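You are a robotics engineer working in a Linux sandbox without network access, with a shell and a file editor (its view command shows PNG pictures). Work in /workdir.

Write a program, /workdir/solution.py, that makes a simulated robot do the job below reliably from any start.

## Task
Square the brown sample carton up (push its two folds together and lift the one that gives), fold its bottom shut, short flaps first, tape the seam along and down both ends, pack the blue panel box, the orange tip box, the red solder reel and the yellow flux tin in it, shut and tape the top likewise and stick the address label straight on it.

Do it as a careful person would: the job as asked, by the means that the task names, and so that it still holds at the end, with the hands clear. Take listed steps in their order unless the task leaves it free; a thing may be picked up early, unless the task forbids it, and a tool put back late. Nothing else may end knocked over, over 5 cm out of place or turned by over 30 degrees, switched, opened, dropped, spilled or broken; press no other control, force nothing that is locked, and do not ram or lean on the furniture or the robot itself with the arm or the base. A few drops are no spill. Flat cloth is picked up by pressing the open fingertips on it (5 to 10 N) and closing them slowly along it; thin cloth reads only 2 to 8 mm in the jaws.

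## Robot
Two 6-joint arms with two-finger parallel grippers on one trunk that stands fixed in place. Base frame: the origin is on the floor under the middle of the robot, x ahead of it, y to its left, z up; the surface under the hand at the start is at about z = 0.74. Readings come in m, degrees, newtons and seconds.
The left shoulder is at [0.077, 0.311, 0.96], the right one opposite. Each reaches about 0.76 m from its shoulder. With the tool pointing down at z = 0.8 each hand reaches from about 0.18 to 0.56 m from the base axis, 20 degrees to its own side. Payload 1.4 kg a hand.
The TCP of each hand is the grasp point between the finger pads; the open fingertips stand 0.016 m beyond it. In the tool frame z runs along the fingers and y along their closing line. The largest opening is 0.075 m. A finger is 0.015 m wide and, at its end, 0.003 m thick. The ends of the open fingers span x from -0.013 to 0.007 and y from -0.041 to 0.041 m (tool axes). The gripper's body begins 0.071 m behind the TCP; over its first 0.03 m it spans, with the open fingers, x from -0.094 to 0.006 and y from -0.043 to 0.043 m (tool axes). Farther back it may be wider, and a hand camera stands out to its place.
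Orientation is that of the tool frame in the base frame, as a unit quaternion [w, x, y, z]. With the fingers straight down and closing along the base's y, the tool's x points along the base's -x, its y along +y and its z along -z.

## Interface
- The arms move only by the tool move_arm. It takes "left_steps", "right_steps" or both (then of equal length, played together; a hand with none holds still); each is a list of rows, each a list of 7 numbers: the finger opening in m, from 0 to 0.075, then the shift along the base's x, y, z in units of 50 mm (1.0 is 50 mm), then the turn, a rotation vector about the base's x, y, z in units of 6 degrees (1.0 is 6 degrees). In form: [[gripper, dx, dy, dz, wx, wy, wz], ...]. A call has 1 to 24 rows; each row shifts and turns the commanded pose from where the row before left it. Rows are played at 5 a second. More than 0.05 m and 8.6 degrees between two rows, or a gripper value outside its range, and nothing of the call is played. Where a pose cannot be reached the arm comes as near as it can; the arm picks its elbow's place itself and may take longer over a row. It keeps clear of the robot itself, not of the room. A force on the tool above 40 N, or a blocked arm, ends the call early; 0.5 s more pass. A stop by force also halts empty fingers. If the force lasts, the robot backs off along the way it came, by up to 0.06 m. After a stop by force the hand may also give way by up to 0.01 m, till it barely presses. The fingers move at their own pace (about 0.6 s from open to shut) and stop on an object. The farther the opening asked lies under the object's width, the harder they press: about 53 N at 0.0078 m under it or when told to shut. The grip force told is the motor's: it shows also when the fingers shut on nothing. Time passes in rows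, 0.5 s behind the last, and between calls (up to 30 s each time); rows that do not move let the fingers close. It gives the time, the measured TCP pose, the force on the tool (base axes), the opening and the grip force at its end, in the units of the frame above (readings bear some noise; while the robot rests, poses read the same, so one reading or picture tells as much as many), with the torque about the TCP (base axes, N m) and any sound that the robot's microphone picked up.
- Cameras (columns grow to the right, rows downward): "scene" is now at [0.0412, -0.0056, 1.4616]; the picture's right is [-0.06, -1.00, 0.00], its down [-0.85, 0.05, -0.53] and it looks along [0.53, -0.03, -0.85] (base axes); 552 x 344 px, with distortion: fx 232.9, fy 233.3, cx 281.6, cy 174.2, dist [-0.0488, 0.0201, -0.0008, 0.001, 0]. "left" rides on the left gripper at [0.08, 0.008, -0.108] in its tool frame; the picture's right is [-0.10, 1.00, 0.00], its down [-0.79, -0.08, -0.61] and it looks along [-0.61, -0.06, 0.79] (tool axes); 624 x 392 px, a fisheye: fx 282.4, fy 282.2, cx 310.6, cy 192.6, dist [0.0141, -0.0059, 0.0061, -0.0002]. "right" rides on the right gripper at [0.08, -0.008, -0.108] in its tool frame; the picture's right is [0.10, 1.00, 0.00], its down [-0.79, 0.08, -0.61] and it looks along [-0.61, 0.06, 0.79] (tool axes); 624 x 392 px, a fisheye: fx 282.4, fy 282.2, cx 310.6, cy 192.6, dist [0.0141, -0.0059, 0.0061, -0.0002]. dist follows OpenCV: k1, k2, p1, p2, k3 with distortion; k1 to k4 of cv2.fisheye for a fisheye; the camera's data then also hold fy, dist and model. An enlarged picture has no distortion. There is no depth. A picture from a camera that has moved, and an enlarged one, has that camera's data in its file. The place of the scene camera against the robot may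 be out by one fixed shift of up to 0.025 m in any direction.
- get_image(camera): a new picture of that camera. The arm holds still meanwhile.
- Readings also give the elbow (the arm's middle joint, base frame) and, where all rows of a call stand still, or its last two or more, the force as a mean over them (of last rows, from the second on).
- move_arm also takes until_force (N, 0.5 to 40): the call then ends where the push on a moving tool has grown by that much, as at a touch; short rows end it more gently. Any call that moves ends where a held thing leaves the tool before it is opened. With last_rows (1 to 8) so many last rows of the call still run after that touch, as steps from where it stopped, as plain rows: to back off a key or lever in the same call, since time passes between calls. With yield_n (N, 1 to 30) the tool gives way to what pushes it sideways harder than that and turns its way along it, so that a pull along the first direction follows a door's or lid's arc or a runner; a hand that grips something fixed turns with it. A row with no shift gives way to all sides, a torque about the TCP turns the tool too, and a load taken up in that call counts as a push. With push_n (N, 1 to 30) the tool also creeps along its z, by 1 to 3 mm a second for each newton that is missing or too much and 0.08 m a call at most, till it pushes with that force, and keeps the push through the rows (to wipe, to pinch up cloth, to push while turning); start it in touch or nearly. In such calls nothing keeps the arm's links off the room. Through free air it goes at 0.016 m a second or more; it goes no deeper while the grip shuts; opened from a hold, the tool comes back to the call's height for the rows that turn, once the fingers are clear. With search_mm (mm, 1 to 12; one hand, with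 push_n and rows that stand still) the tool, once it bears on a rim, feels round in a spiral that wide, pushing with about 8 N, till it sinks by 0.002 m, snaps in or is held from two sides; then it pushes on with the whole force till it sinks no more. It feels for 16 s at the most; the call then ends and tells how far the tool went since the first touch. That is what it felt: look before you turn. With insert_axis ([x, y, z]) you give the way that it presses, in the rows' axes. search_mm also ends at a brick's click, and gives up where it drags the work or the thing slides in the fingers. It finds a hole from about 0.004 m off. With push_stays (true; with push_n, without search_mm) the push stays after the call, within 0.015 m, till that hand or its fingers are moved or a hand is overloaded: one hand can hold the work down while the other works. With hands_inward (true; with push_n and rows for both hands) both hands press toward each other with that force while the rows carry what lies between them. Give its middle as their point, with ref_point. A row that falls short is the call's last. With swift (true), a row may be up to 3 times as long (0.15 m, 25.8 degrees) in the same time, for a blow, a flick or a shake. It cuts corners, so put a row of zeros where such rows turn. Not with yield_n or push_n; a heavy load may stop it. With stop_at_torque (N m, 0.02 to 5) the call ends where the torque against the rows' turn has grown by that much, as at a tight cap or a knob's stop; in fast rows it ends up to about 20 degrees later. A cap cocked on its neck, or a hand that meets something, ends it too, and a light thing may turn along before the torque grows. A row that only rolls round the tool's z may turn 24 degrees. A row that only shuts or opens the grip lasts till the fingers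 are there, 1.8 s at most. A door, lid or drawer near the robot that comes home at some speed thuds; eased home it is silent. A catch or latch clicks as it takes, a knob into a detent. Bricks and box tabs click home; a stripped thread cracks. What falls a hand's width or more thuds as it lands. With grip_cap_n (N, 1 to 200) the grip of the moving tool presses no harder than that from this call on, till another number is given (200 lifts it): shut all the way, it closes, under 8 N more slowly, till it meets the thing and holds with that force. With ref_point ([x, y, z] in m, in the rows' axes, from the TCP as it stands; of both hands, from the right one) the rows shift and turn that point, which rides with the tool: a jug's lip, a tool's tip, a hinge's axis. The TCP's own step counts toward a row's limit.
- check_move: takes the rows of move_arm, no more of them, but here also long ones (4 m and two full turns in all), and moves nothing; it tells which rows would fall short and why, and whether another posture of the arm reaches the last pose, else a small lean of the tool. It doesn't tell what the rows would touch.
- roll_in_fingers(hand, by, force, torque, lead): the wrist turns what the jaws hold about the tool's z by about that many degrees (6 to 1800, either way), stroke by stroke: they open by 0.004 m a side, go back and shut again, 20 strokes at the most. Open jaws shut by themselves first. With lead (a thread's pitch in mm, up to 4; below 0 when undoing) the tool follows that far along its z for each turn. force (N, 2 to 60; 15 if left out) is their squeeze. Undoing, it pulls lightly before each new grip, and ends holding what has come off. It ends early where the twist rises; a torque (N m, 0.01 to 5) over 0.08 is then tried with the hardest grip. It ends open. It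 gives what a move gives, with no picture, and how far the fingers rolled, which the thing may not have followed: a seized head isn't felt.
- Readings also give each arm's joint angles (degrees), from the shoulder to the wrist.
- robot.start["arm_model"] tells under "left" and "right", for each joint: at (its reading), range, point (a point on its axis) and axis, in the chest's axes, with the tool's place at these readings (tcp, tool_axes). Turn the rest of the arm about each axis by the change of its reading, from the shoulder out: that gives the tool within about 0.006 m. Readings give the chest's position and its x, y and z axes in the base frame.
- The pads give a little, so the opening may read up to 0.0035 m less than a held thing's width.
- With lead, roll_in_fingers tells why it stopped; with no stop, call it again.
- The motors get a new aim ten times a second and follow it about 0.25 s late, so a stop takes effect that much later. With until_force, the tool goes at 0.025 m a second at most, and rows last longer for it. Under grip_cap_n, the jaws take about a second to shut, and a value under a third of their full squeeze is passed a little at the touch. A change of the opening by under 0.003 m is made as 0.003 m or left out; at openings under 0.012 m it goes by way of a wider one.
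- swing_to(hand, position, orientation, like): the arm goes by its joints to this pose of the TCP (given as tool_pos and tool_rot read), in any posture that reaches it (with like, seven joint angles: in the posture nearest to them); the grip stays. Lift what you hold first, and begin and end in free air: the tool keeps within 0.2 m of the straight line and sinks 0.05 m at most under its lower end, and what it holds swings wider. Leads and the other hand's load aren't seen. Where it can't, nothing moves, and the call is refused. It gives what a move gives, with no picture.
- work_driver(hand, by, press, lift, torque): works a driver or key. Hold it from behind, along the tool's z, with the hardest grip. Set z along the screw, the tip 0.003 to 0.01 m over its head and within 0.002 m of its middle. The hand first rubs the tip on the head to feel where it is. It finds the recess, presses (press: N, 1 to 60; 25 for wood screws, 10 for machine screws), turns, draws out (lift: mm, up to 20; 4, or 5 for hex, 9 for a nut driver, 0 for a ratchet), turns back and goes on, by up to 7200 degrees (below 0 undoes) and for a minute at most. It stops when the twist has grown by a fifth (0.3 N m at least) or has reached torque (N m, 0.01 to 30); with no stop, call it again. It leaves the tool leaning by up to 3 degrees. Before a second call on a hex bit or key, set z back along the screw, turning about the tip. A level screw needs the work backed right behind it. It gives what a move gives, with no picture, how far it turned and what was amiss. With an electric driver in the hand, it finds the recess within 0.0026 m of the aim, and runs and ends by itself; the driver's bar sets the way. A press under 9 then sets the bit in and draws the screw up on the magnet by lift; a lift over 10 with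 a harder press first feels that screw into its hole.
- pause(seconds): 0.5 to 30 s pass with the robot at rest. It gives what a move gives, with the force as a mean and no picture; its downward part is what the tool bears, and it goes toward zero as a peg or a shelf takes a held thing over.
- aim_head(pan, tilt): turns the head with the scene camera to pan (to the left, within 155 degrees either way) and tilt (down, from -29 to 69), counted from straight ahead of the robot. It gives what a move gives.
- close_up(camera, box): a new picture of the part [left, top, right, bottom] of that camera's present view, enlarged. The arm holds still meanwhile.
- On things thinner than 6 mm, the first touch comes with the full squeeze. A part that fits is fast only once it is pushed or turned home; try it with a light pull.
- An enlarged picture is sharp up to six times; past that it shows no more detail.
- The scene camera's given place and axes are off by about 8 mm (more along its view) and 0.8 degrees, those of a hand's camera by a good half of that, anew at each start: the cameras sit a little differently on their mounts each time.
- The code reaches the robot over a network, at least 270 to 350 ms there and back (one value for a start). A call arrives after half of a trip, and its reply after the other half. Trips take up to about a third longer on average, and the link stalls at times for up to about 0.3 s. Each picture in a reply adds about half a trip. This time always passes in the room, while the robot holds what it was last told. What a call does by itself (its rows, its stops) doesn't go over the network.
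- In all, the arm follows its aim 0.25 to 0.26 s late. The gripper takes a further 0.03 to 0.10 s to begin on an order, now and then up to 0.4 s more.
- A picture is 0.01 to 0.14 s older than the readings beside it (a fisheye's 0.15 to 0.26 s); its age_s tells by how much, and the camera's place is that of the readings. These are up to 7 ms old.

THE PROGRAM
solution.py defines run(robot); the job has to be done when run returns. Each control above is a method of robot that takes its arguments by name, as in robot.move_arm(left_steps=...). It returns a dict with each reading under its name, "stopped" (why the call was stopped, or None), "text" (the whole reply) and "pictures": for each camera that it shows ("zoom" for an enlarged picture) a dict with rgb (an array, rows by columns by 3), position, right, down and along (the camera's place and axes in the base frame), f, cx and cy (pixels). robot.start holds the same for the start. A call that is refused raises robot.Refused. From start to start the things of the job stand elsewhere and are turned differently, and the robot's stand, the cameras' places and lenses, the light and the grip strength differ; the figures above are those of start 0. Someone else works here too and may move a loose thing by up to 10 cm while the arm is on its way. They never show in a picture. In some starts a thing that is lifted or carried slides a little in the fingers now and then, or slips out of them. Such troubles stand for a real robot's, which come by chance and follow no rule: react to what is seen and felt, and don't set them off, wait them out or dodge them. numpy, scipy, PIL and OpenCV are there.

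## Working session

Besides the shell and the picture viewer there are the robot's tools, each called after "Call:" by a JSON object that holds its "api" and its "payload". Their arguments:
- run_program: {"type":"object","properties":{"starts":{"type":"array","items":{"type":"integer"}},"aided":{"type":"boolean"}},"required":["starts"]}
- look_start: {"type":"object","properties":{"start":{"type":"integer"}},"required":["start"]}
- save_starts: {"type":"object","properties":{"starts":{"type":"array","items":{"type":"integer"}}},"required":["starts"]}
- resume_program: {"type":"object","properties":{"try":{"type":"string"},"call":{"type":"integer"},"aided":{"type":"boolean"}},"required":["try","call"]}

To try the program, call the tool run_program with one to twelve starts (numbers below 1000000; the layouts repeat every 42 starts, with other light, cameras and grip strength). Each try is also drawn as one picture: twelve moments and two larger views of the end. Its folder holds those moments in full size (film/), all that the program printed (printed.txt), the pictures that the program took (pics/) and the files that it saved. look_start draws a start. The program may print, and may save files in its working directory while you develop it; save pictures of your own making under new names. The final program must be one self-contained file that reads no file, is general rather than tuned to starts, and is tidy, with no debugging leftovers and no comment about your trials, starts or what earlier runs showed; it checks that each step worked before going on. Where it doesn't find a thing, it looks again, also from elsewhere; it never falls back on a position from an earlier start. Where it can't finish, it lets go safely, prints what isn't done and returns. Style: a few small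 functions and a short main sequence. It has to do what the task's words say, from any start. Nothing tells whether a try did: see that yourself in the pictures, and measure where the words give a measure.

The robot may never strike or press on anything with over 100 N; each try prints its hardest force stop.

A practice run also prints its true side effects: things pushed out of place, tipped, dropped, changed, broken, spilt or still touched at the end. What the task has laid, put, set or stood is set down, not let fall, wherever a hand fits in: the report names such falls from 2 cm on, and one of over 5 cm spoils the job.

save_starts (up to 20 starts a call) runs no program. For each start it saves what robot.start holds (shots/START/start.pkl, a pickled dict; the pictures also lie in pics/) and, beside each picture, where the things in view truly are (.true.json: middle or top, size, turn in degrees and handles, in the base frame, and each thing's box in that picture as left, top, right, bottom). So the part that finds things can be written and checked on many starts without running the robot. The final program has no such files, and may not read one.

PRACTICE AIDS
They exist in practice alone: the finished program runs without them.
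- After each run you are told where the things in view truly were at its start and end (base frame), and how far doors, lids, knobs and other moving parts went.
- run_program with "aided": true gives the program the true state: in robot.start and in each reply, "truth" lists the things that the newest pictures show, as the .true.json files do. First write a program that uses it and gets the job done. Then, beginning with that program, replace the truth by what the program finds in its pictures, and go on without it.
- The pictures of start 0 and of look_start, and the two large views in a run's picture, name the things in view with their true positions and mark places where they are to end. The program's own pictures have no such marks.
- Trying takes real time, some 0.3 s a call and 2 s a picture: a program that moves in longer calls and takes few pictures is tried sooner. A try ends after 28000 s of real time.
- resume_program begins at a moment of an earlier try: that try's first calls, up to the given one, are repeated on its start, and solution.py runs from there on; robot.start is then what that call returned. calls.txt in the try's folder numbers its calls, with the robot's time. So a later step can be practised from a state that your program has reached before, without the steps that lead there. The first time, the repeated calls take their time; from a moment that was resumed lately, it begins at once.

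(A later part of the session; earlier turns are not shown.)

```bash
cd /workdir && wc -l src/*.py && cat src/l_label.py && cat src/m_main.py
```

```text
   286 src/a_geom.py
   219 src/b_arms.py
   175 src/c_see.py
   186 src/d_things.py
   218 src/e_bench.py
   173 src/f_square.py
   181 src/g_carry.py
   114 src/h_flaps.py
   177 src/i_gun.py
   137 src/j_tape.py
   160 src/k_pack.py
   198 src/l_label.py
    52 src/m_main.py
  2276 total


# ---------------------------------------------------------------- the address label

LABEL_BALLS = beads((.025, 0, 0), (.07, 0, 0), .03, 3)
RAILS = np.vstack([beads((-.01, y, -.085), (-.07, y, -.085), .02, 3) for y in (-.056, .056)])   # of the open fingers
LABEL_END, LABEL_BEND = -.083, .035             # its free end on the feeder, and how far from there it bends


def label_hold(side, swing):
    """Fingers on both faces of the label's free end, swung to one side; the label runs along x from their tips."""
    axes = spin(2, swing) @ frame(X, side * Y)
    return Hold(-axes @ TIP, axes)


def pinching(hold, label, slope, x, z, grip=0.):
    """The lower fingertip at this place over the label's middle line, with the free end bent up by the slope."""
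    return {'left': hold.aim(label.at(x, 0, z), label.axes @ spin(1, slope), -grip / 2 * Z, grip)}


def scooping(bench, feeder):
    """The left hand's stages that scoop the label's free end up and peel it off, their score, and the hold."""
    def way(hand, slope, side, swing):
        deep = .075 * cos(slope) - .003 - .007 * abs(sin(swing))
        start = -.014 + deep * cos(slope) / sin(slope)
        bend = LABEL_BEND - .018 * cos(slope)
        return [pinching(label_hold(side, swing), feeder.shifted(0, LABEL_END, 90), slope, x, Feeder.size[2] + z, grip)[hand]
                for x, z, grip in ((start - .01, .05, .075), (-.016, .006, .075), (start, -deep, .075),
                                   (start + .018, -.5 * deep, .055), (bend - .006, .002, .03), (bend - .003, .012, .012),
                                   (bend, .018 * sin(slope), 0), (bend, .04, 0), (bend + .02, .12, 0))]

    obstacles = bench.obstacles(FEEDER) + [TRUNK[0]._replace(middle=TRUNK[0].middle + .1 * Y)]     # not round the trunk's end
    style, score = easiest('left', way, obstacles, (55, 62, 69), (-1, 1), (0, -14, 14, -28, 28), load=RAILS)
    return [{'left': aim} for aim in way('left', *style)], score, label_hold(*style[1:])


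def veered(feeder, angle):
    """Where the feeder gets to as a push on the front of one side turns it by this angle."""
    return feeder.shifted(.1 * sin(angle), .1 * (1 - cos(angle)), angle)


def push_feeder(bench, goal):
    """Pushes on the front of one side, which turns the feeder as it goes, and takes that place toward the goal."""
    def plan(spot):
        def way(hand, lean, turn):
            inward = sense * spot.axes[:, 0]
            aim = touching(spot.at(*place), leaning(spin(2, turn) @ inward, 0, inward, lean), inward)
            shift = goal.at(*place) - aim.point
            return [aim.moved(.06 * Z - .02 * inward), aim.moved(-.014 * inward), aim.pressing(4 * inward),
                    aim.moved(shift / max(1, norm(shift) / .075))]
        return either(way, bench.obstacles(FEEDER), (20, 10, 0), (0, 20, -20, 45, -45), hands=['left'])[0]

    arms, start = bench.arms, bench.spots[FEEDER]
    sense = np.sign((goal.at() - start.at()) @ start.axes[:, 0])
    place = vec(-.06 * sense, -.035, .04)
    near, touch, end = (stage['left'] for stage in bench.approach(FEEDER, plan))
    arms.follow({'left': near}, within=.003)
    with suppress(Trouble):
        arms.shove('left', touch, end.point - touch.point)
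    arms.withdraw('left')
    bench.spots[FEEDER] = start.toward(goal, norm(end.point - touch.point) / norm(goal.at(*place) - touch.point))
    bench.park()
    bench.find(FEEDER)


def peel_label(bench):
    """Feels for the feeder's top with the upper finger, pinches the label's free end and peels it off.

    Returns the hold, or None if the hand was stopped before it had the label.
    """
    def plan(spot):
        stages, _, holds[:] = scooping(bench, spot)
        return stages

    arms, holds = bench.arms, []
    near, down, *rest = (stage['left'] for stage in bench.approach(FEEDER, plan))
    arms.follow({'left': near}, {'left': down}, within=.002, limit=8, step=.004)
    try:
        error = arms.feel('left', down.moved(-.003 * Z).pressing(-4 * Z))
    except Trouble:
        return arms.withdraw('left')
    arms.follow({'left': down.moved(error)}, within=.002, tries=4)
    for aim in rest:
        arms.glide({'left': aim.moved(error)}, step=.005)
    return Hold(*holds)


def label_place(spot):
    return spot.shifted(0, -.037)


def label_edge(bench, spot, height):
    """The middle of the far edge of the label that reaches out from this spot, in the last enlarged view; or None."""
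    view = bench.detail
    x, y, _ = ((np.vstack([spot.at(), *view.blobs('white', TABLE + height)]) - spot.at()) @ spot.axes).T
    near = (abs(x - .045) < .06) & (abs(y) < .052)
    if near.sum() > 500:
        far = np.percentile(x[near], 99)
        edge = spot.shifted(far, np.mean(np.percentile(y[near & (x > far - .012)], (2, 98))))
        return edge.shifted(turn=view.edge_turn('white', edge.at(z=height), .027 * spot.axes[:, 1], spot.axes[:, 0]) or 0)


def label_in_hand(bench, hold):
    """Shows the label over its place to the scene camera. Returns the hold as it is seen to be, or None."""
    def plan(spot):
        return [pinching(hold, Spot(.38, spot.y + .24, -20), 45, 0, .24), pinching(hold, label_place(spot), 20, -.025, height)]

    height = bench.kinds[CARTON].rim + .09
    bench.arms.load['left'] = hold.load(LABEL_BALLS)
    stage, = bench.approach(CARTON, plan)
    bench.go(stage)
    bench.arms.follow(stage, within=.002)
    shown = label_place(bench.spots[CARTON]).shifted(-.025)
    bench.close(shown.at(.03, 0, height), .1)
    if edge := label_edge(bench, shown, height - .022):         # it droops
        turn = spin(2, .6 * (shown.yaw - edge.yaw))             # part of the skew that is seen is only a tilt
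        aside = (edge.at() - shown.at() - .065 * turn.T @ shown.axes[:, 0]) @ shown.axes[:, 1]
        return Hold(turn @ (hold.tcp - aside * Y), turn @ hold.axes)
    del bench.arms.load['left']


def veer_needed(bench):
    """How far the feeder has to be turned for the hand to get at the label; it may stand too near the trunk."""
    return max((0, 20, -20, 30, -30, 40, -40, 50, -50, 60, -60),
               key=lambda angle: min(scooping(bench, veered(bench.spots[FEEDER], angle))[1], .45) - abs(angle) / 200)


def take_label(bench):
    """Takes the label off its feeder, and returns the hold on it."""
    for _ in range(4):
        if angle := veer_needed(bench):
            push_feeder(bench, veered(bench.spots[FEEDER], np.clip(angle, -30, 30)))
    for _ in range(4):
        if (hold := peel_label(bench)) and (hold := label_in_hand(bench, hold)):
            bench.kinds[FEEDER] = Feeder(loaded=False)
            return hold
        bench.park()
        bench.find(FEEDER)
    raise Trouble('the label does not come off its feeder')


def laying(bench, hold):
    """The stages that lay the held label on a long flap. Its far end touches first, and flatly, so as not to slew."""
    return [pinching(hold, label_place(bench.spots[CARTON]), slope, x, bench.kinds[CARTON].rim + z)
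            for slope, x, z in ((20, -.012, .075), (20, -.012, .055), (20, -.012, .04), (22, -.013, .028), (45, -.016, .02))]


def pressing_label(bench, x):
    """The right fingertips come down on the label at this place along it."""
    label = label_place(bench.spots[CARTON])
    aim = Aim(label.at(x, 0, bench.kinds[CARTON].rim + .004), leaning(label.axes[:, 0], 30), .036, TIP + .006 * X)
    return [{'right': aim.moved(.014 * Z)}, {'right': aim.pressing(-6 * Z)}]


def label_skew(bench):
    """How far the label on the carton is turned against the seam, or None if it is not there."""
    spot = bench.find(CARTON)
    edge = label_edge(bench, label_place(spot).shifted(-.03), bench.kinds[CARTON].rim + .001)
    return edge and edge.yaw - spot.yaw


def lay_label(bench, hold, first):
    """The right hand holds the label down at `first` while the left one lets go, and then presses it on all along."""
    arms = bench.arms
    arms.follow(*laying(bench, hold), within=.003, step=.006)
    del arms.load['left']
    ahead, stages = bench.spots[CARTON].axes[:, 0], pressing_label(bench, first)
    bench.go({'right': stages[0]['right'].moved(.03 * Z + .02 * ahead)})
    arms.follow(*stages)
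    arms.grip('left', .016)
    arms.glide({'left': arms.aim['left'].moved(.02 * Z - .05 * ahead)}, step=.005)
    arms.withdraw('left', back=.08)
    for x in (.012, -.006, -.024, -.04):
        arms.glide({'right': arms.aim['right'].pressing(NONE).moved(.014 * Z)})
        arms.follow(*pressing_label(bench, x), tries=2)
    arms.withdraw('right', back=.06)
    bench.park()


def stick_label(bench):
    home = bench.find(FEEDER)
    bench.furniture.append(veered(home, veer_needed(bench)).block(*Feeder.size))    # the carton is to keep off there
    bring(bench, -45, within=.035)
    bench.furniture.pop()
    bench.park()
    hold = take_label(bench)
    for first in (.03, .018, .008):
        lay_label(bench, hold, first)
        if (skew := label_skew(bench)) is not None:
            break
        hold = label_in_hand(bench, hold)                       # it may have stayed on the finger
        if not hold:
            raise Trouble('the label is lost')
    for _ in range(4):
        if abs((home.at() - bench.spots[FEEDER].at()) @ bench.spots[FEEDER].axes[:, 0]) > .015:
            push_feeder(bench, home)
    if skew is None or abs(skew) > 6:
        raise Trouble('the label is not stuck on straight')


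# ---------------------------------------------------------------- the job

def make_room(bench):
    bench.gun_home, bench.gun_rest = bench.spots[GUN], gun_rest(bench)
    move_gun(bench, bench.gun_rest)
    bench.park()
    clear_behind(bench)
    bench.find(CARTON)


def return_gun(bench):
    """Lays the gun as near to where it was as the hand gets, and drags it the rest of the way."""
    goals = [bench.gun_home._replace(x=bench.gun_home.x + out) for out in np.arange(0, .1, .01)]
    move_gun(bench, next((goal for goal in goals if easiest_hold(bench, goal)[1] > .25), goals[-1]))
    for _ in range(3):
        if norm(shift := bench.gun_home.at() - bench.spots[GUN].at()) > .025:
            drag(bench, GUN, HUB, shift, 12)
    bench.park()


STEPS = [('make room', make_room), ('square the carton up', square_up), ('stand it bottom up', stand_up),
         ('fold the short bottom flaps', fold_short), ('fold the long bottom flaps', fold_long),
         ('tape the bottom', tape_seam), ('turn the carton over', turn_over), ('pack it', pack),
         ('fold the short top flaps', fold_short), ('fold the long top flaps', fold_long),
         ('tape the top', tape_seam), ('stick the label on', stick_label), ('put the tape gun back', return_gun)]


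def give_up(bench):
    """Sets down what the hands hold, and takes them clear."""
    arms = bench.arms
    for hand in SIDE:
        with suppress(Trouble, arms.robot.Refused):
            if arms.load.pop(hand, None) is not None:
                arms.glide({hand: Aim(*arms.pose(hand), 0., NONE).moved(-.25 * Z)}, until_force=8)
            arms.let_go(hand, .06)
    with suppress(Trouble, arms.robot.Refused):
        bench.park()


def run(robot):
    bench = Bench(Arms(robot))
    steps = [('calibrate the camera', Bench.calibrate), ('find all things', Bench.survey), *STEPS]
    for number, (_, step) in enumerate(steps):
        try:
            step(bench)
        except (Trouble, robot.Refused) as trouble:
            give_up(bench)
            print('Stopped because %s. Not done: %s.' % (trouble, ', '.join(what for what, _ in steps[number:])))
            return
    print('The carton is packed, taped and labelled.')
```

```bash
cd /workdir && cat src/e_bench.py && cat src/g_carry.py
```

```text
PARKED = {hand: Aim(vec(.25, .4 * s, .99), leaning(heading(-160 * s))) for hand, s in SIDE.items()}


class Bench:
    """What is known of the table and the things on it."""

    def __init__(self, arms):
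        self.arms = arms
        self.fix = np.zeros(6)
        self.kinds = {GUN: Gun(), CARTON: Flat(), FEEDER: Feeder(), **ITEMS}
        self.spots = {}
        self.gun_home = self.gun_rest = None            # where it belongs, and where it waits between the strips
        self.drawings = []                              # the brown patches on the board
        self.furniture = [Box(vec(.5, 0, .72), vec(.5, 1, .1)), Box(vec(.85, 0, .9), vec(.25, .35, .15)),
                          Box(vec(.5, .75, 1), vec(1, .2, 1))]
        self.park()
        arms.call('aim_head', pan=0, tilt=55)
        self.tables = {camera: table_colour(self.picture('get_image', camera=camera)) for camera in ('scene', *SIDE)}
        self.wide()

    def picture(self, name, **arguments):
        return next(iter(self.arms.call(name, **arguments)['pictures'].values()))

    def wide(self):
        self.whole = View(self.picture('get_image', camera='scene'), self.tables['scene'], self.fix)
        return self.whole

    def close(self, point, half):
        """An enlarged view that reaches `half` above and below the point."""
        size = self.whole.colour.shape[::-1]
        half = vec(1.4, 1) * half * self.whole.matrix[0, 0] / ((point - self.whole.origin) @ self.whole.axes[:, 2])
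        middle = np.clip(self.whole.project(point), half, size - half)
        box = [int(edge) for edge in (*(middle - half), *(middle + half))]
        self.detail = View(self.picture('close_up', camera='scene', box=box), self.tables['scene'], self.fix)
        return self.detail

    def from_hand(self, hand):
        return View(self.picture('get_image', camera=hand), self.tables[hand])

    def things(self, *but):
        return [box for name, spot in self.spots.items() if name not in but for box in self.kinds[name].boxes(spot)]

    def obstacles(self, *but):
        return self.furniture + self.things(*but)

    def go(self, stage, *but):
        """Takes the hands through free air to their aims; an idle hand that is in the way is parked first."""
        def apart(hand):
            return arms.apart(hand, joints(hand, stage[hand]), stage[hand].grip)

        arms, obstacles = self.arms, self.obstacles(*but)
        idle = set(SIDE) - set(arms.load)
        for hand in sorted(stage, key=apart, reverse=True):
            if OTHER[hand] in idle and (apart(hand) < .04 or arms.plan(hand, stage[hand], obstacles) is None):
                arms.travel(OTHER[hand], PARKED[OTHER[hand]], obstacles)
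            arms.travel(hand, stage[hand], obstacles)
            idle.discard(hand)

    def park(self, *hands):
        self.go({hand: PARKED[hand] for hand in hands or set(SIDE) - set(self.arms.load)})

    def calibrate(self):
        """Corrects the scene camera's pose by where it sees the fingertips."""
        sightings = []
        for pair in (((.28, .12, .86), (.5, -.1, .86)), ((.5, .1, .86), (.28, -.12, .86)),
                     ((.38, .05, .86), (.44, -.28, .86)), ((.38, .07, .97), (.38, -.07, .97)),
                     ((.5, .2, .89), (.38, -.03, .86))):
            self.go({hand: Aim(vec(*point), leaning(-X, 15, -SIDE[hand] * Y, 35)) for hand, point in zip(SIDE, pair)})
            view = self.close(np.mean(pair, 0), .18)
            for hand, s in SIDE.items():
                tcp, axes = self.arms.pose(hand)
                sightings.append((view, tcp + vec(.002, .007 * s, 0), axes))     # a leaning hand droops
        self.fix, agreeing = camera_fix(sightings)
        self.park()
        if agreeing < 6:
            raise Trouble('the scene camera does not see the fingertips')

    def survey(self):
        """Finds the table's edges, the board at its back with its drawings, the wall beside it, and all things."""
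        view = self.wide()
        top = view.blobs('table', TABLE)[0]
        (self.near, self.right), (self.far, self.left) = np.percentile(top[:, :2], (.2, 99.8), axis=0)
        self.near += .005
        guesses = list(product(self.far - np.arange(.14, .3, .03), np.arange(-.3, .31, .05), (-15, 0, 15)))
        board = Spot(*view.fit(board_looks, guesses, np.diag([.002, .002, .5])))
        self.furniture = [Box(vec(self.near + .35, 0, TABLE - .1), vec(.36, 1, .1)),
                          leaning_board(board.shifted(-.012), .08, .222, .16), Box(vec(.5, self.left + .22, 1), vec(1, .2, 1))]
        patches = view.blobs('card tape orange', TABLE, [board.box((-.6, 0), (-1, 1), (0, 0)).corners()])
        self.drawings = [1.2 * patch - .2 * patch.mean(0) for patch in patches]
        for name in self.kinds:
            self.find(name)

    def hiding(self, name):
        """The outlines of what else is known to stand about."""
        board = self.drawings if name in (CARTON, GUN) else [self.furniture[1].corners()]
        return board + [TRUNK[0].corners()] * (name != CARTON) + [
            solid for other, spot in self.spots.items() if other != name and self.kinds[other].size[2] > .01
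            for _, solids in self.kinds[other].looks(spot) for solid in solids]

    def patches(self, name, view):
        """The places on the table where the view shows the thing's colour."""
        kind = self.kinds[name]
        middles = [np.median(patch, 0) for patch in view.blobs(kind.colour, TABLE + .7 * kind.size[2], self.hiding(name))]
        return [Spot(x, y, 0) for x, y, _ in middles if self.near < x < self.far - .08 and self.right < y < self.left][:4]

    def match(self, name, view, guesses):
        """The spot near one of the guesses where the view shows this thing, or None."""
        kind, hiding = self.kinds[name], [] if view.fisheye else self.hiding(name)
        guesses = guesses + [guess._replace(bend=bend) for guess in guesses for bend in kind.bends]
        moves = [(.002, 0, 0, 0), (0, .002, 0, 0), *[(0, 0, .2 / kind.size[0], 0)] * bool(kind.period),
                 *[(0, 0, 0, 2), (*.005 * heading(guesses[0].yaw)[:2], 0, 2)] * bool(kind.bends)]

        def spot_of(values):
            return Spot(*values[:3], np.clip(values[3], min(kind.bends, default=0), max(kind.bends, default=0)))

        spot = spot_of(view.fit(lambda values: kind.looks(spot_of(values)), guesses, np.array(moves), hiding))
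        shares = [[view.share(solids, colours, hiding) for colours in (own, 'table')]
                  for own, solids in kind.looks(spot) if kind.colour in own]
        if view.fisheye:                                # seen from low down, shiny things mirror the table
            return spot if all(own > .15 for own, _ in shares) else None
        plain = all(own > .2 and own > 2 * table for own, table in shares) and view.shows(spot.at())
        return spot if plain and self.misfit(name, spot) < .25 else None

    def misfit(self, name, spot):
        """How badly the last enlarged view agrees with the thing's standing at this spot."""
        return self.detail.misfit(self.kinds[name].looks(spot), self.hiding(name) + [self.furniture[1].corners()])

    def search(self, name, view):
        """Where the thing is in this view, however it is turned, or None."""
        last = self.spots.get(name, Spot(0, 0, -90))
        alike = name == CARTON and name in self.spots and not isinstance(self.kinds[name], Standing)    # when turned far
        most = 30 if alike else self.kinds[name].period // 2
        offsets = (-.037, .09) if name == GUN else (0,)         # its patches are the hub and the handle
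        guesses = [Spot(place.x, place.y, last.yaw + turn, last.bend).shifted(offset)
                   for place in self.patches(name, view) for turn in range(-most, most + 1, 15) for offset in offsets]
        return self.match(name, view, guesses) if guesses else None

    def close_on(self, name, spot):
        size = self.kinds[name].size
        return self.close(spot.at(z=size[2] / 2), .06 + .45 * max(size))

    def sightings(self, name):
        """Tries where the thing was, then all over the table, then again with the arms out of the way."""
        if name in self.spots:
            spot = self.match(name, self.close_on(name, self.spots[name]), [self.spots[name]])
            if spot and (misfit := self.misfit(name, spot)) > .08 and (other := self.search(name, self.detail)):
                spot = other if self.misfit(name, other) < misfit - .05 else spot
            yield spot
            if name == FEEDER:                          # it is as dark as the hands
                self.park()
            self.wide()
        for _ in range(2):
            for place in self.patches(name, self.whole):
                yield self.search(name, self.close_on(name, place))
            self.park()
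            self.wide()

    def find(self, name):
        spot = next(filter(None, self.sightings(name)), None)
        if spot is None:
            raise Trouble('the %s is nowhere to be seen' % name)
        self.spots[name] = spot
        return spot

    def stayed(self, name, spot):
        """Whether the thing is still at the spot, as far as the hands let that be seen."""
        seen = self.find(name)
        if .012 < seen.apart(spot) < .4 * self.kinds[name].size[0] and self.misfit(name, spot) < self.misfit(name, seen) + .01:
            self.spots[name] = spot
        return self.spots[name].apart(spot) <= .012

    def approach(self, name, plan):
        """Goes to the first stage of plan(spot), afresh if the thing has moved by then. Returns the other stages."""
        for _ in range(4):
            spot = self.spots[name]
            stages = plan(spot)
            self.go(stages[0])
            if self.stayed(name, spot):
                self.go({hand: aim for hand, aim in stages[0].items() if self.arms.aim[hand] is not aim})
                return stages[1:]
        raise Trouble('the %s does not stay in one place' % name)

    def holds(self, spot):
        """Whether the spot is well on the table."""
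        return self.near + .06 < spot.x and self.right + .05 < spot.y < self.left - .06

    def room(self, points, *but):
        """How far the points are from the nearest thing."""
        balls = np.c_[points, np.zeros(len(points))]
        return min(box.gap(balls).min() for box in self.furniture[1:] + self.things(*but))


def drag(bench, name, top, shift, press):
    """A fingertip presses on the thing's own point `top`, and slides the thing along the table."""
    def plan(spot):
        def way(hand, lean, turn, nearer):              # leant by over 45 degrees, the finger slips
            out = outward(hand, spot.at())
            aim = touching(spot.at(*top) - nearer * out, leaning(spin(2, turn) @ -out, 0, out, lean), -Z)
            return [aim.moved(.05 * Z), aim.moved(.012 * Z), aim.pressing(-press * Z),
                    aim.moved(shift).pressing(-press * Z, .6 * press * unit(shift)),
                    aim.moved(shift).pressing(-press / 3 * Z), aim.moved(shift + .05 * Z)]
        return either(way, bench.obstacles(name), (15, 30, 41), (0, 45, -45, 80, -80), (0, .01, .02))[0]

    near, *stages = bench.approach(name, plan)
    (hand, touch), = stages[0].items()
    bench.arms.follow(near, within=.003, step=.006)
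    try:
        error = bench.arms.feel(hand, touch)
        bench.arms.stroke(*({hand: stage[hand].moved(error)} for stage in stages))
    except Trouble:
        bench.arms.withdraw(hand)
    x, y, *rest = bench.spots[name]
    bench.spots[name] = Spot(x + shift[0], y + shift[1], *rest)
    if name in ITEMS:                                   # they are small enough to hide behind the fingers
        bench.park()
    bench.find(name)


# ---------------------------------------------------------------- moving the squared carton

LYING = Item('card tape', (LENGTH, .175, WIDTH), 180)   # on its side, with the bottom shut
OPEN_TOP = Standing(UPRIGHT, 'short')


def work_spot(bench, yaw):
    """A place that suits both arms, and where the carton has room to turn."""
    def score(spot):
        return min(bench.room(spot.at(z=.02)[None], CARTON), .19) - .25 * norm(spot.at() - vec(.39, -.02, TABLE))
    return max((Spot(x, y, yaw) for x in np.arange(max(.3, bench.near + .105), .52, .01)
                for y in np.arange(-.12, .12, .01)), key=score)


def pinched(bench, path, half, force, lever=0.):
    """Stages that carry the carton between two fingertips.

    path lists their middle, the way from left to right, and how far the hands are swung about it;
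    each presses by `lever` beside the middle of its wall, which helps to turn the carton.
    """
    def way(hand, lean, tilt, roll):
        def aim(middle, azimuth, swing=0., off=0.):
            inward, away = SIDE[hand] * heading(azimuth), heading(azimuth + 90)
            axes = rot(np.cross(away, Z), tilt + swing) @ leaning(heading(180 + SIDE[hand] * roll), 0, inward, lean)
            point = middle - (half + off) * inward - SIDE[hand] * lever * away
            return touching(point, axes, inward).pressing(force * inward * (off == 0))
        return [aim(*path[0], off=.04).moved(.03 * Z), aim(*path[0], off=.012), *(aim(*place) for place in path),
                aim(*path[-1], off=.012), aim(*path[-1], off=.04).moved(.03 * Z)]
    return together(way, bench.obstacles(CARTON), (30, 24), (0, 15, -15, 30, -30, 45, -45), (50, 42, 65))


def carry(bench, plan):
    arms = bench.arms
    near, *path, off, above = bench.approach(CARTON, lambda spot: plan(spot)[0])
    arms.follow(near)
    if arms.stroke(*path):
        arms.follow(path[-1], limit=5, tries=4)         # the soft arms trail behind a heavy carton
        arms.lead = {hand: np.zeros(6) for hand in SIDE}
        arms.stroke(off, above)


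def tip_over(bench):
    """Lifts the carton by its end walls, swings its taped bottom away by a quarter turn, and sets it down."""
    def plan(spot):
        start, end = spot.at(0, -.045, .113), goal.at(0, .025, .123)
        path = [(start + part * (end - start) + rise * (TABLE + .182 - start[2]) * Z,
                 spot.yaw + part * (goal.yaw - spot.yaw), swing)
                for part, rise, swing in ((0, 0, 30), (0, .5, 18), (.2, 1, 0), (.6, 1, -15), (1, .9, -30), (1, .4, -30), (1, 0, -30))]
        return pinched(bench, path, LENGTH / 2, 11)

    standing, goal = bench.kinds[CARTON], work_spot(bench, -90)
    for _ in range(3):
        bring(bench, -90, .03)
        carry(bench, plan)
        bench.park()
        bench.spots[CARTON] = goal
        for kind, place in ((LYING, ((.01, .075), (WIDTH, WIDTH))), (OPEN_TOP, ((-WIDTH / 2, -WIDTH / 2), (.025, .08)))):
            bench.kinds[CARTON] = kind                  # where the blue print is tells how it came to rest
            wall = bench.find(CARTON).box((-.1, .1), *place).corners()
            if bench.detail.share([wall], 'blue sheen table') > .025:
                return
        bench.kinds[CARTON], bench.spots[CARTON] = standing, bench.spots[CARTON]._replace(bend=90)
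    raise Trouble('the carton does not tip over')


def stand_up(bench, kind=Sleeve(), bend=90):
    """Scoops up the near upper flap, carries the carton by it, and tips it over its far lower edge at the work spot."""
    def plan(spot):
        def way(hand, first, skew, last, offset):
            def aim(pitch, slope, width=0., part=0., lift=0.):
                bent = (slope - pitch) * (width == 0) + 4 * part * (width > 0)
                body = spot.toward(goal, part).axes @ spin(0, -pitch)
                foot = (1 - part) * spot.at(lean, (kind.rim + FLAP) / 2, lift) + part * goal.at(0, -WIDTH / 2, lift)
                axes = body @ spin(0, pitch - slope) @ spin(2, -SIDE[hand] * skew) @ frame(Y, -SIDE[hand] * X)
                edge = foot + body @ vec(-SIDE[hand] * offset, -kind.rim - FLAP * cos(bent), .155 + FLAP * sin(bent))
                return Aim(edge, axes, width, vec(0, -SIDE[hand] * width / 2 * (1 - part), -.022))

            start = aim(0, first, .062).opened(.075)
            scoop = [aim(part * first, first, width) for part, width in ((.2, .06), (.5, .04), (.75, .022), (.85, 0))]
            carried = [aim(slope - 4, slope, 0, part, .014) for part, slope in np.linspace((0, first), (1, last), 6)]
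            return [start.moved(-.07 * start.axes[:, 2]), start, *scoop, aim(first - 19, first), *carried,
                    aim(last - 6, last, 0, 1), aim(last, last, .014, 1), aim(90, last, .035, 1)]
        lean = .153 * cos(spot.bend) * (bend == 90)
        return either(way, bench.obstacles(CARTON), (20, 30, 40, 50), (20, 30, 10), (84, 78, 72), (0, .04))[0]

    arms, goal = bench.arms, work_spot(bench, -90)
    for _ in range(4):
        bench.park()
        if isinstance(bench.kinds[CARTON], Tube) and bench.spots[CARTON].bend < 72:
            square_up(bench)
            bench.park()
        stages = bench.approach(CARTON, plan)
        hand, = stages[0]
        arms.follow(stages[0])
        arms.glide(*stages[1:5], step=.008)
        arms.wait(.5)
        if arms.width(hand) > .001 and arms.glide(*stages[5:], step=.01):
            bench.kinds[CARTON], bench.spots[CARTON] = kind, goal._replace(bend=bend)
        arms.let_go(hand, .04)
        bench.find(CARTON)
        if bench.kinds[CARTON] is kind:
            return
    raise Trouble('the carton cannot be stood up')


def turn_over(bench):
    tip_over(bench)
    if bench.kinds[CARTON] is LYING:
        stand_up(bench, OPEN_TOP, 0)


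def shear(bench, spot):
    """How far the sleeve's walls are from square, by the upper edges of its ends and the foot of its near wall."""
    view, short, across = bench.detail, heading(spot.yaw + spot.bend), heading(spot.yaw + spot.bend - 90)
    ends = [view.edge_turn('card tape', spot.at(s * .114, 0, .246), .07 * short, s * across)
            for s in (1, -1) if s * (view.origin - spot.at()) @ across < .095]
    near = -np.sign(short[0])
    foot = view.edge_turn('card tape', spot.at() + near * WIDTH / 2 * short, .1 * spot.axes[:, 0], near * spot.axes[:, 1])
    return spot.bend - 90 + np.mean([turn for turn in ends if turn is not None] or [0]) - (foot or 0)


def true_up(bench):
    """Open jaws astride the two sharper corners press them together, under the camera, till the walls are square."""
    def plan(spot):
        def way(hand, flip, lean):
            wall = -SIDE[hand] * spot.axes[:, 0], -SIDE[hand] * sense * heading(spot.yaw + spot.bend)
            corner, out = spot.at(z=.22) + (LENGTH * wall[0] + WIDTH * wall[1]) / 2, unit(wall[0] + wall[1])
            aim = Aim(corner, leaning(flip * out, 0, outward(hand, corner), lean), .04)
            return [aim.moved(.012 * out + .06 * Z), aim.moved(.012 * out), aim.moved(-.035 * out)]
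        return together(way, bench.obstacles(CARTON), (1, -1), (30, 20, 40))[0]

    arms = bench.arms
    for _ in range(4):
        off = shear(bench, bench.find(CARTON))
        if abs(off) < 2.3:
            return
        sense = -np.sign(off)
        stage, _ = bench.approach(CARTON, plan)
        arms.follow(stage)
        inward, step, spot = unit(stage['right'].point - stage['left'].point), .012, bench.spots[CARTON]
        for _ in range(25):
            stage = {hand: aim.moved(SIDE[hand] * step * inward) for hand, aim in stage.items()}
            spot = arms.glide(stage, step=.005) and bench.match(CARTON, bench.close_on(CARTON, spot), [spot])
            if not spot or (off := -sense * shear(bench, spot)) < 1:
                break
            step = np.clip(.0007 * off, .0015, .006)
        arms.glide(*({hand: aim.moved(-SIDE[hand] * .02 * inward + rise * Z) for hand, aim in stage.items()} for rise in (0, .07)))
    raise Trouble('the carton does not stay square')


def bring(bench, yaw, within=.018):
    """Slides and turns the standing carton to the work spot, at this yaw."""
    kind = bench.kinds[CARTON]
    force, height = (6, kind.rim - .025) if isinstance(kind, Sleeve) else (8, kind.rim - .046)
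    lever = .021 * (kind.rim == UPRIGHT)                # packed, it is hard to turn
    for _ in range(7):
        goal = work_spot(bench, yaw)
        if bench.spots[CARTON].apart(goal) < within:
            return

        def stroke(spot):
            sense = np.sign(goal.yaw - spot.yaw)
            azimuth = wrap(spot.yaw + 88 + 8 * sense, 90) - 88 - 8 * sense
            turn = np.clip(goal.yaw - spot.yaw, -138 - azimuth, -36 - azimuth)
            return azimuth, goal._replace(yaw=spot.yaw + turn, bend=spot.bend)

        def plan(spot):
            azimuth, end = stroke(spot)
            places = [spot.toward(end, part) for part in np.linspace(0, 1, 7)]
            path = [(place.at(z=height + .004 * (place is not places[0])), azimuth + place.yaw - spot.yaw) for place in places]
            half = LENGTH / 2 if abs(sin(azimuth - spot.yaw)) < .5 else WIDTH / 2
            return pinched(bench, path, half, force, lever * np.clip((end.yaw - spot.yaw) / 30, -1, 1))

        carry(bench, plan)
        start = bench.spots[CARTON]
        end = bench.spots[CARTON] = stroke(start)[1]
        seen, halfway = bench.find(CARTON), (start.yaw + end.yaw) / 2
        bench.spots[CARTON] = seen._replace(yaw=halfway + wrap(seen.yaw - halfway, 180))
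    raise Trouble('the carton does not come to its place')
```

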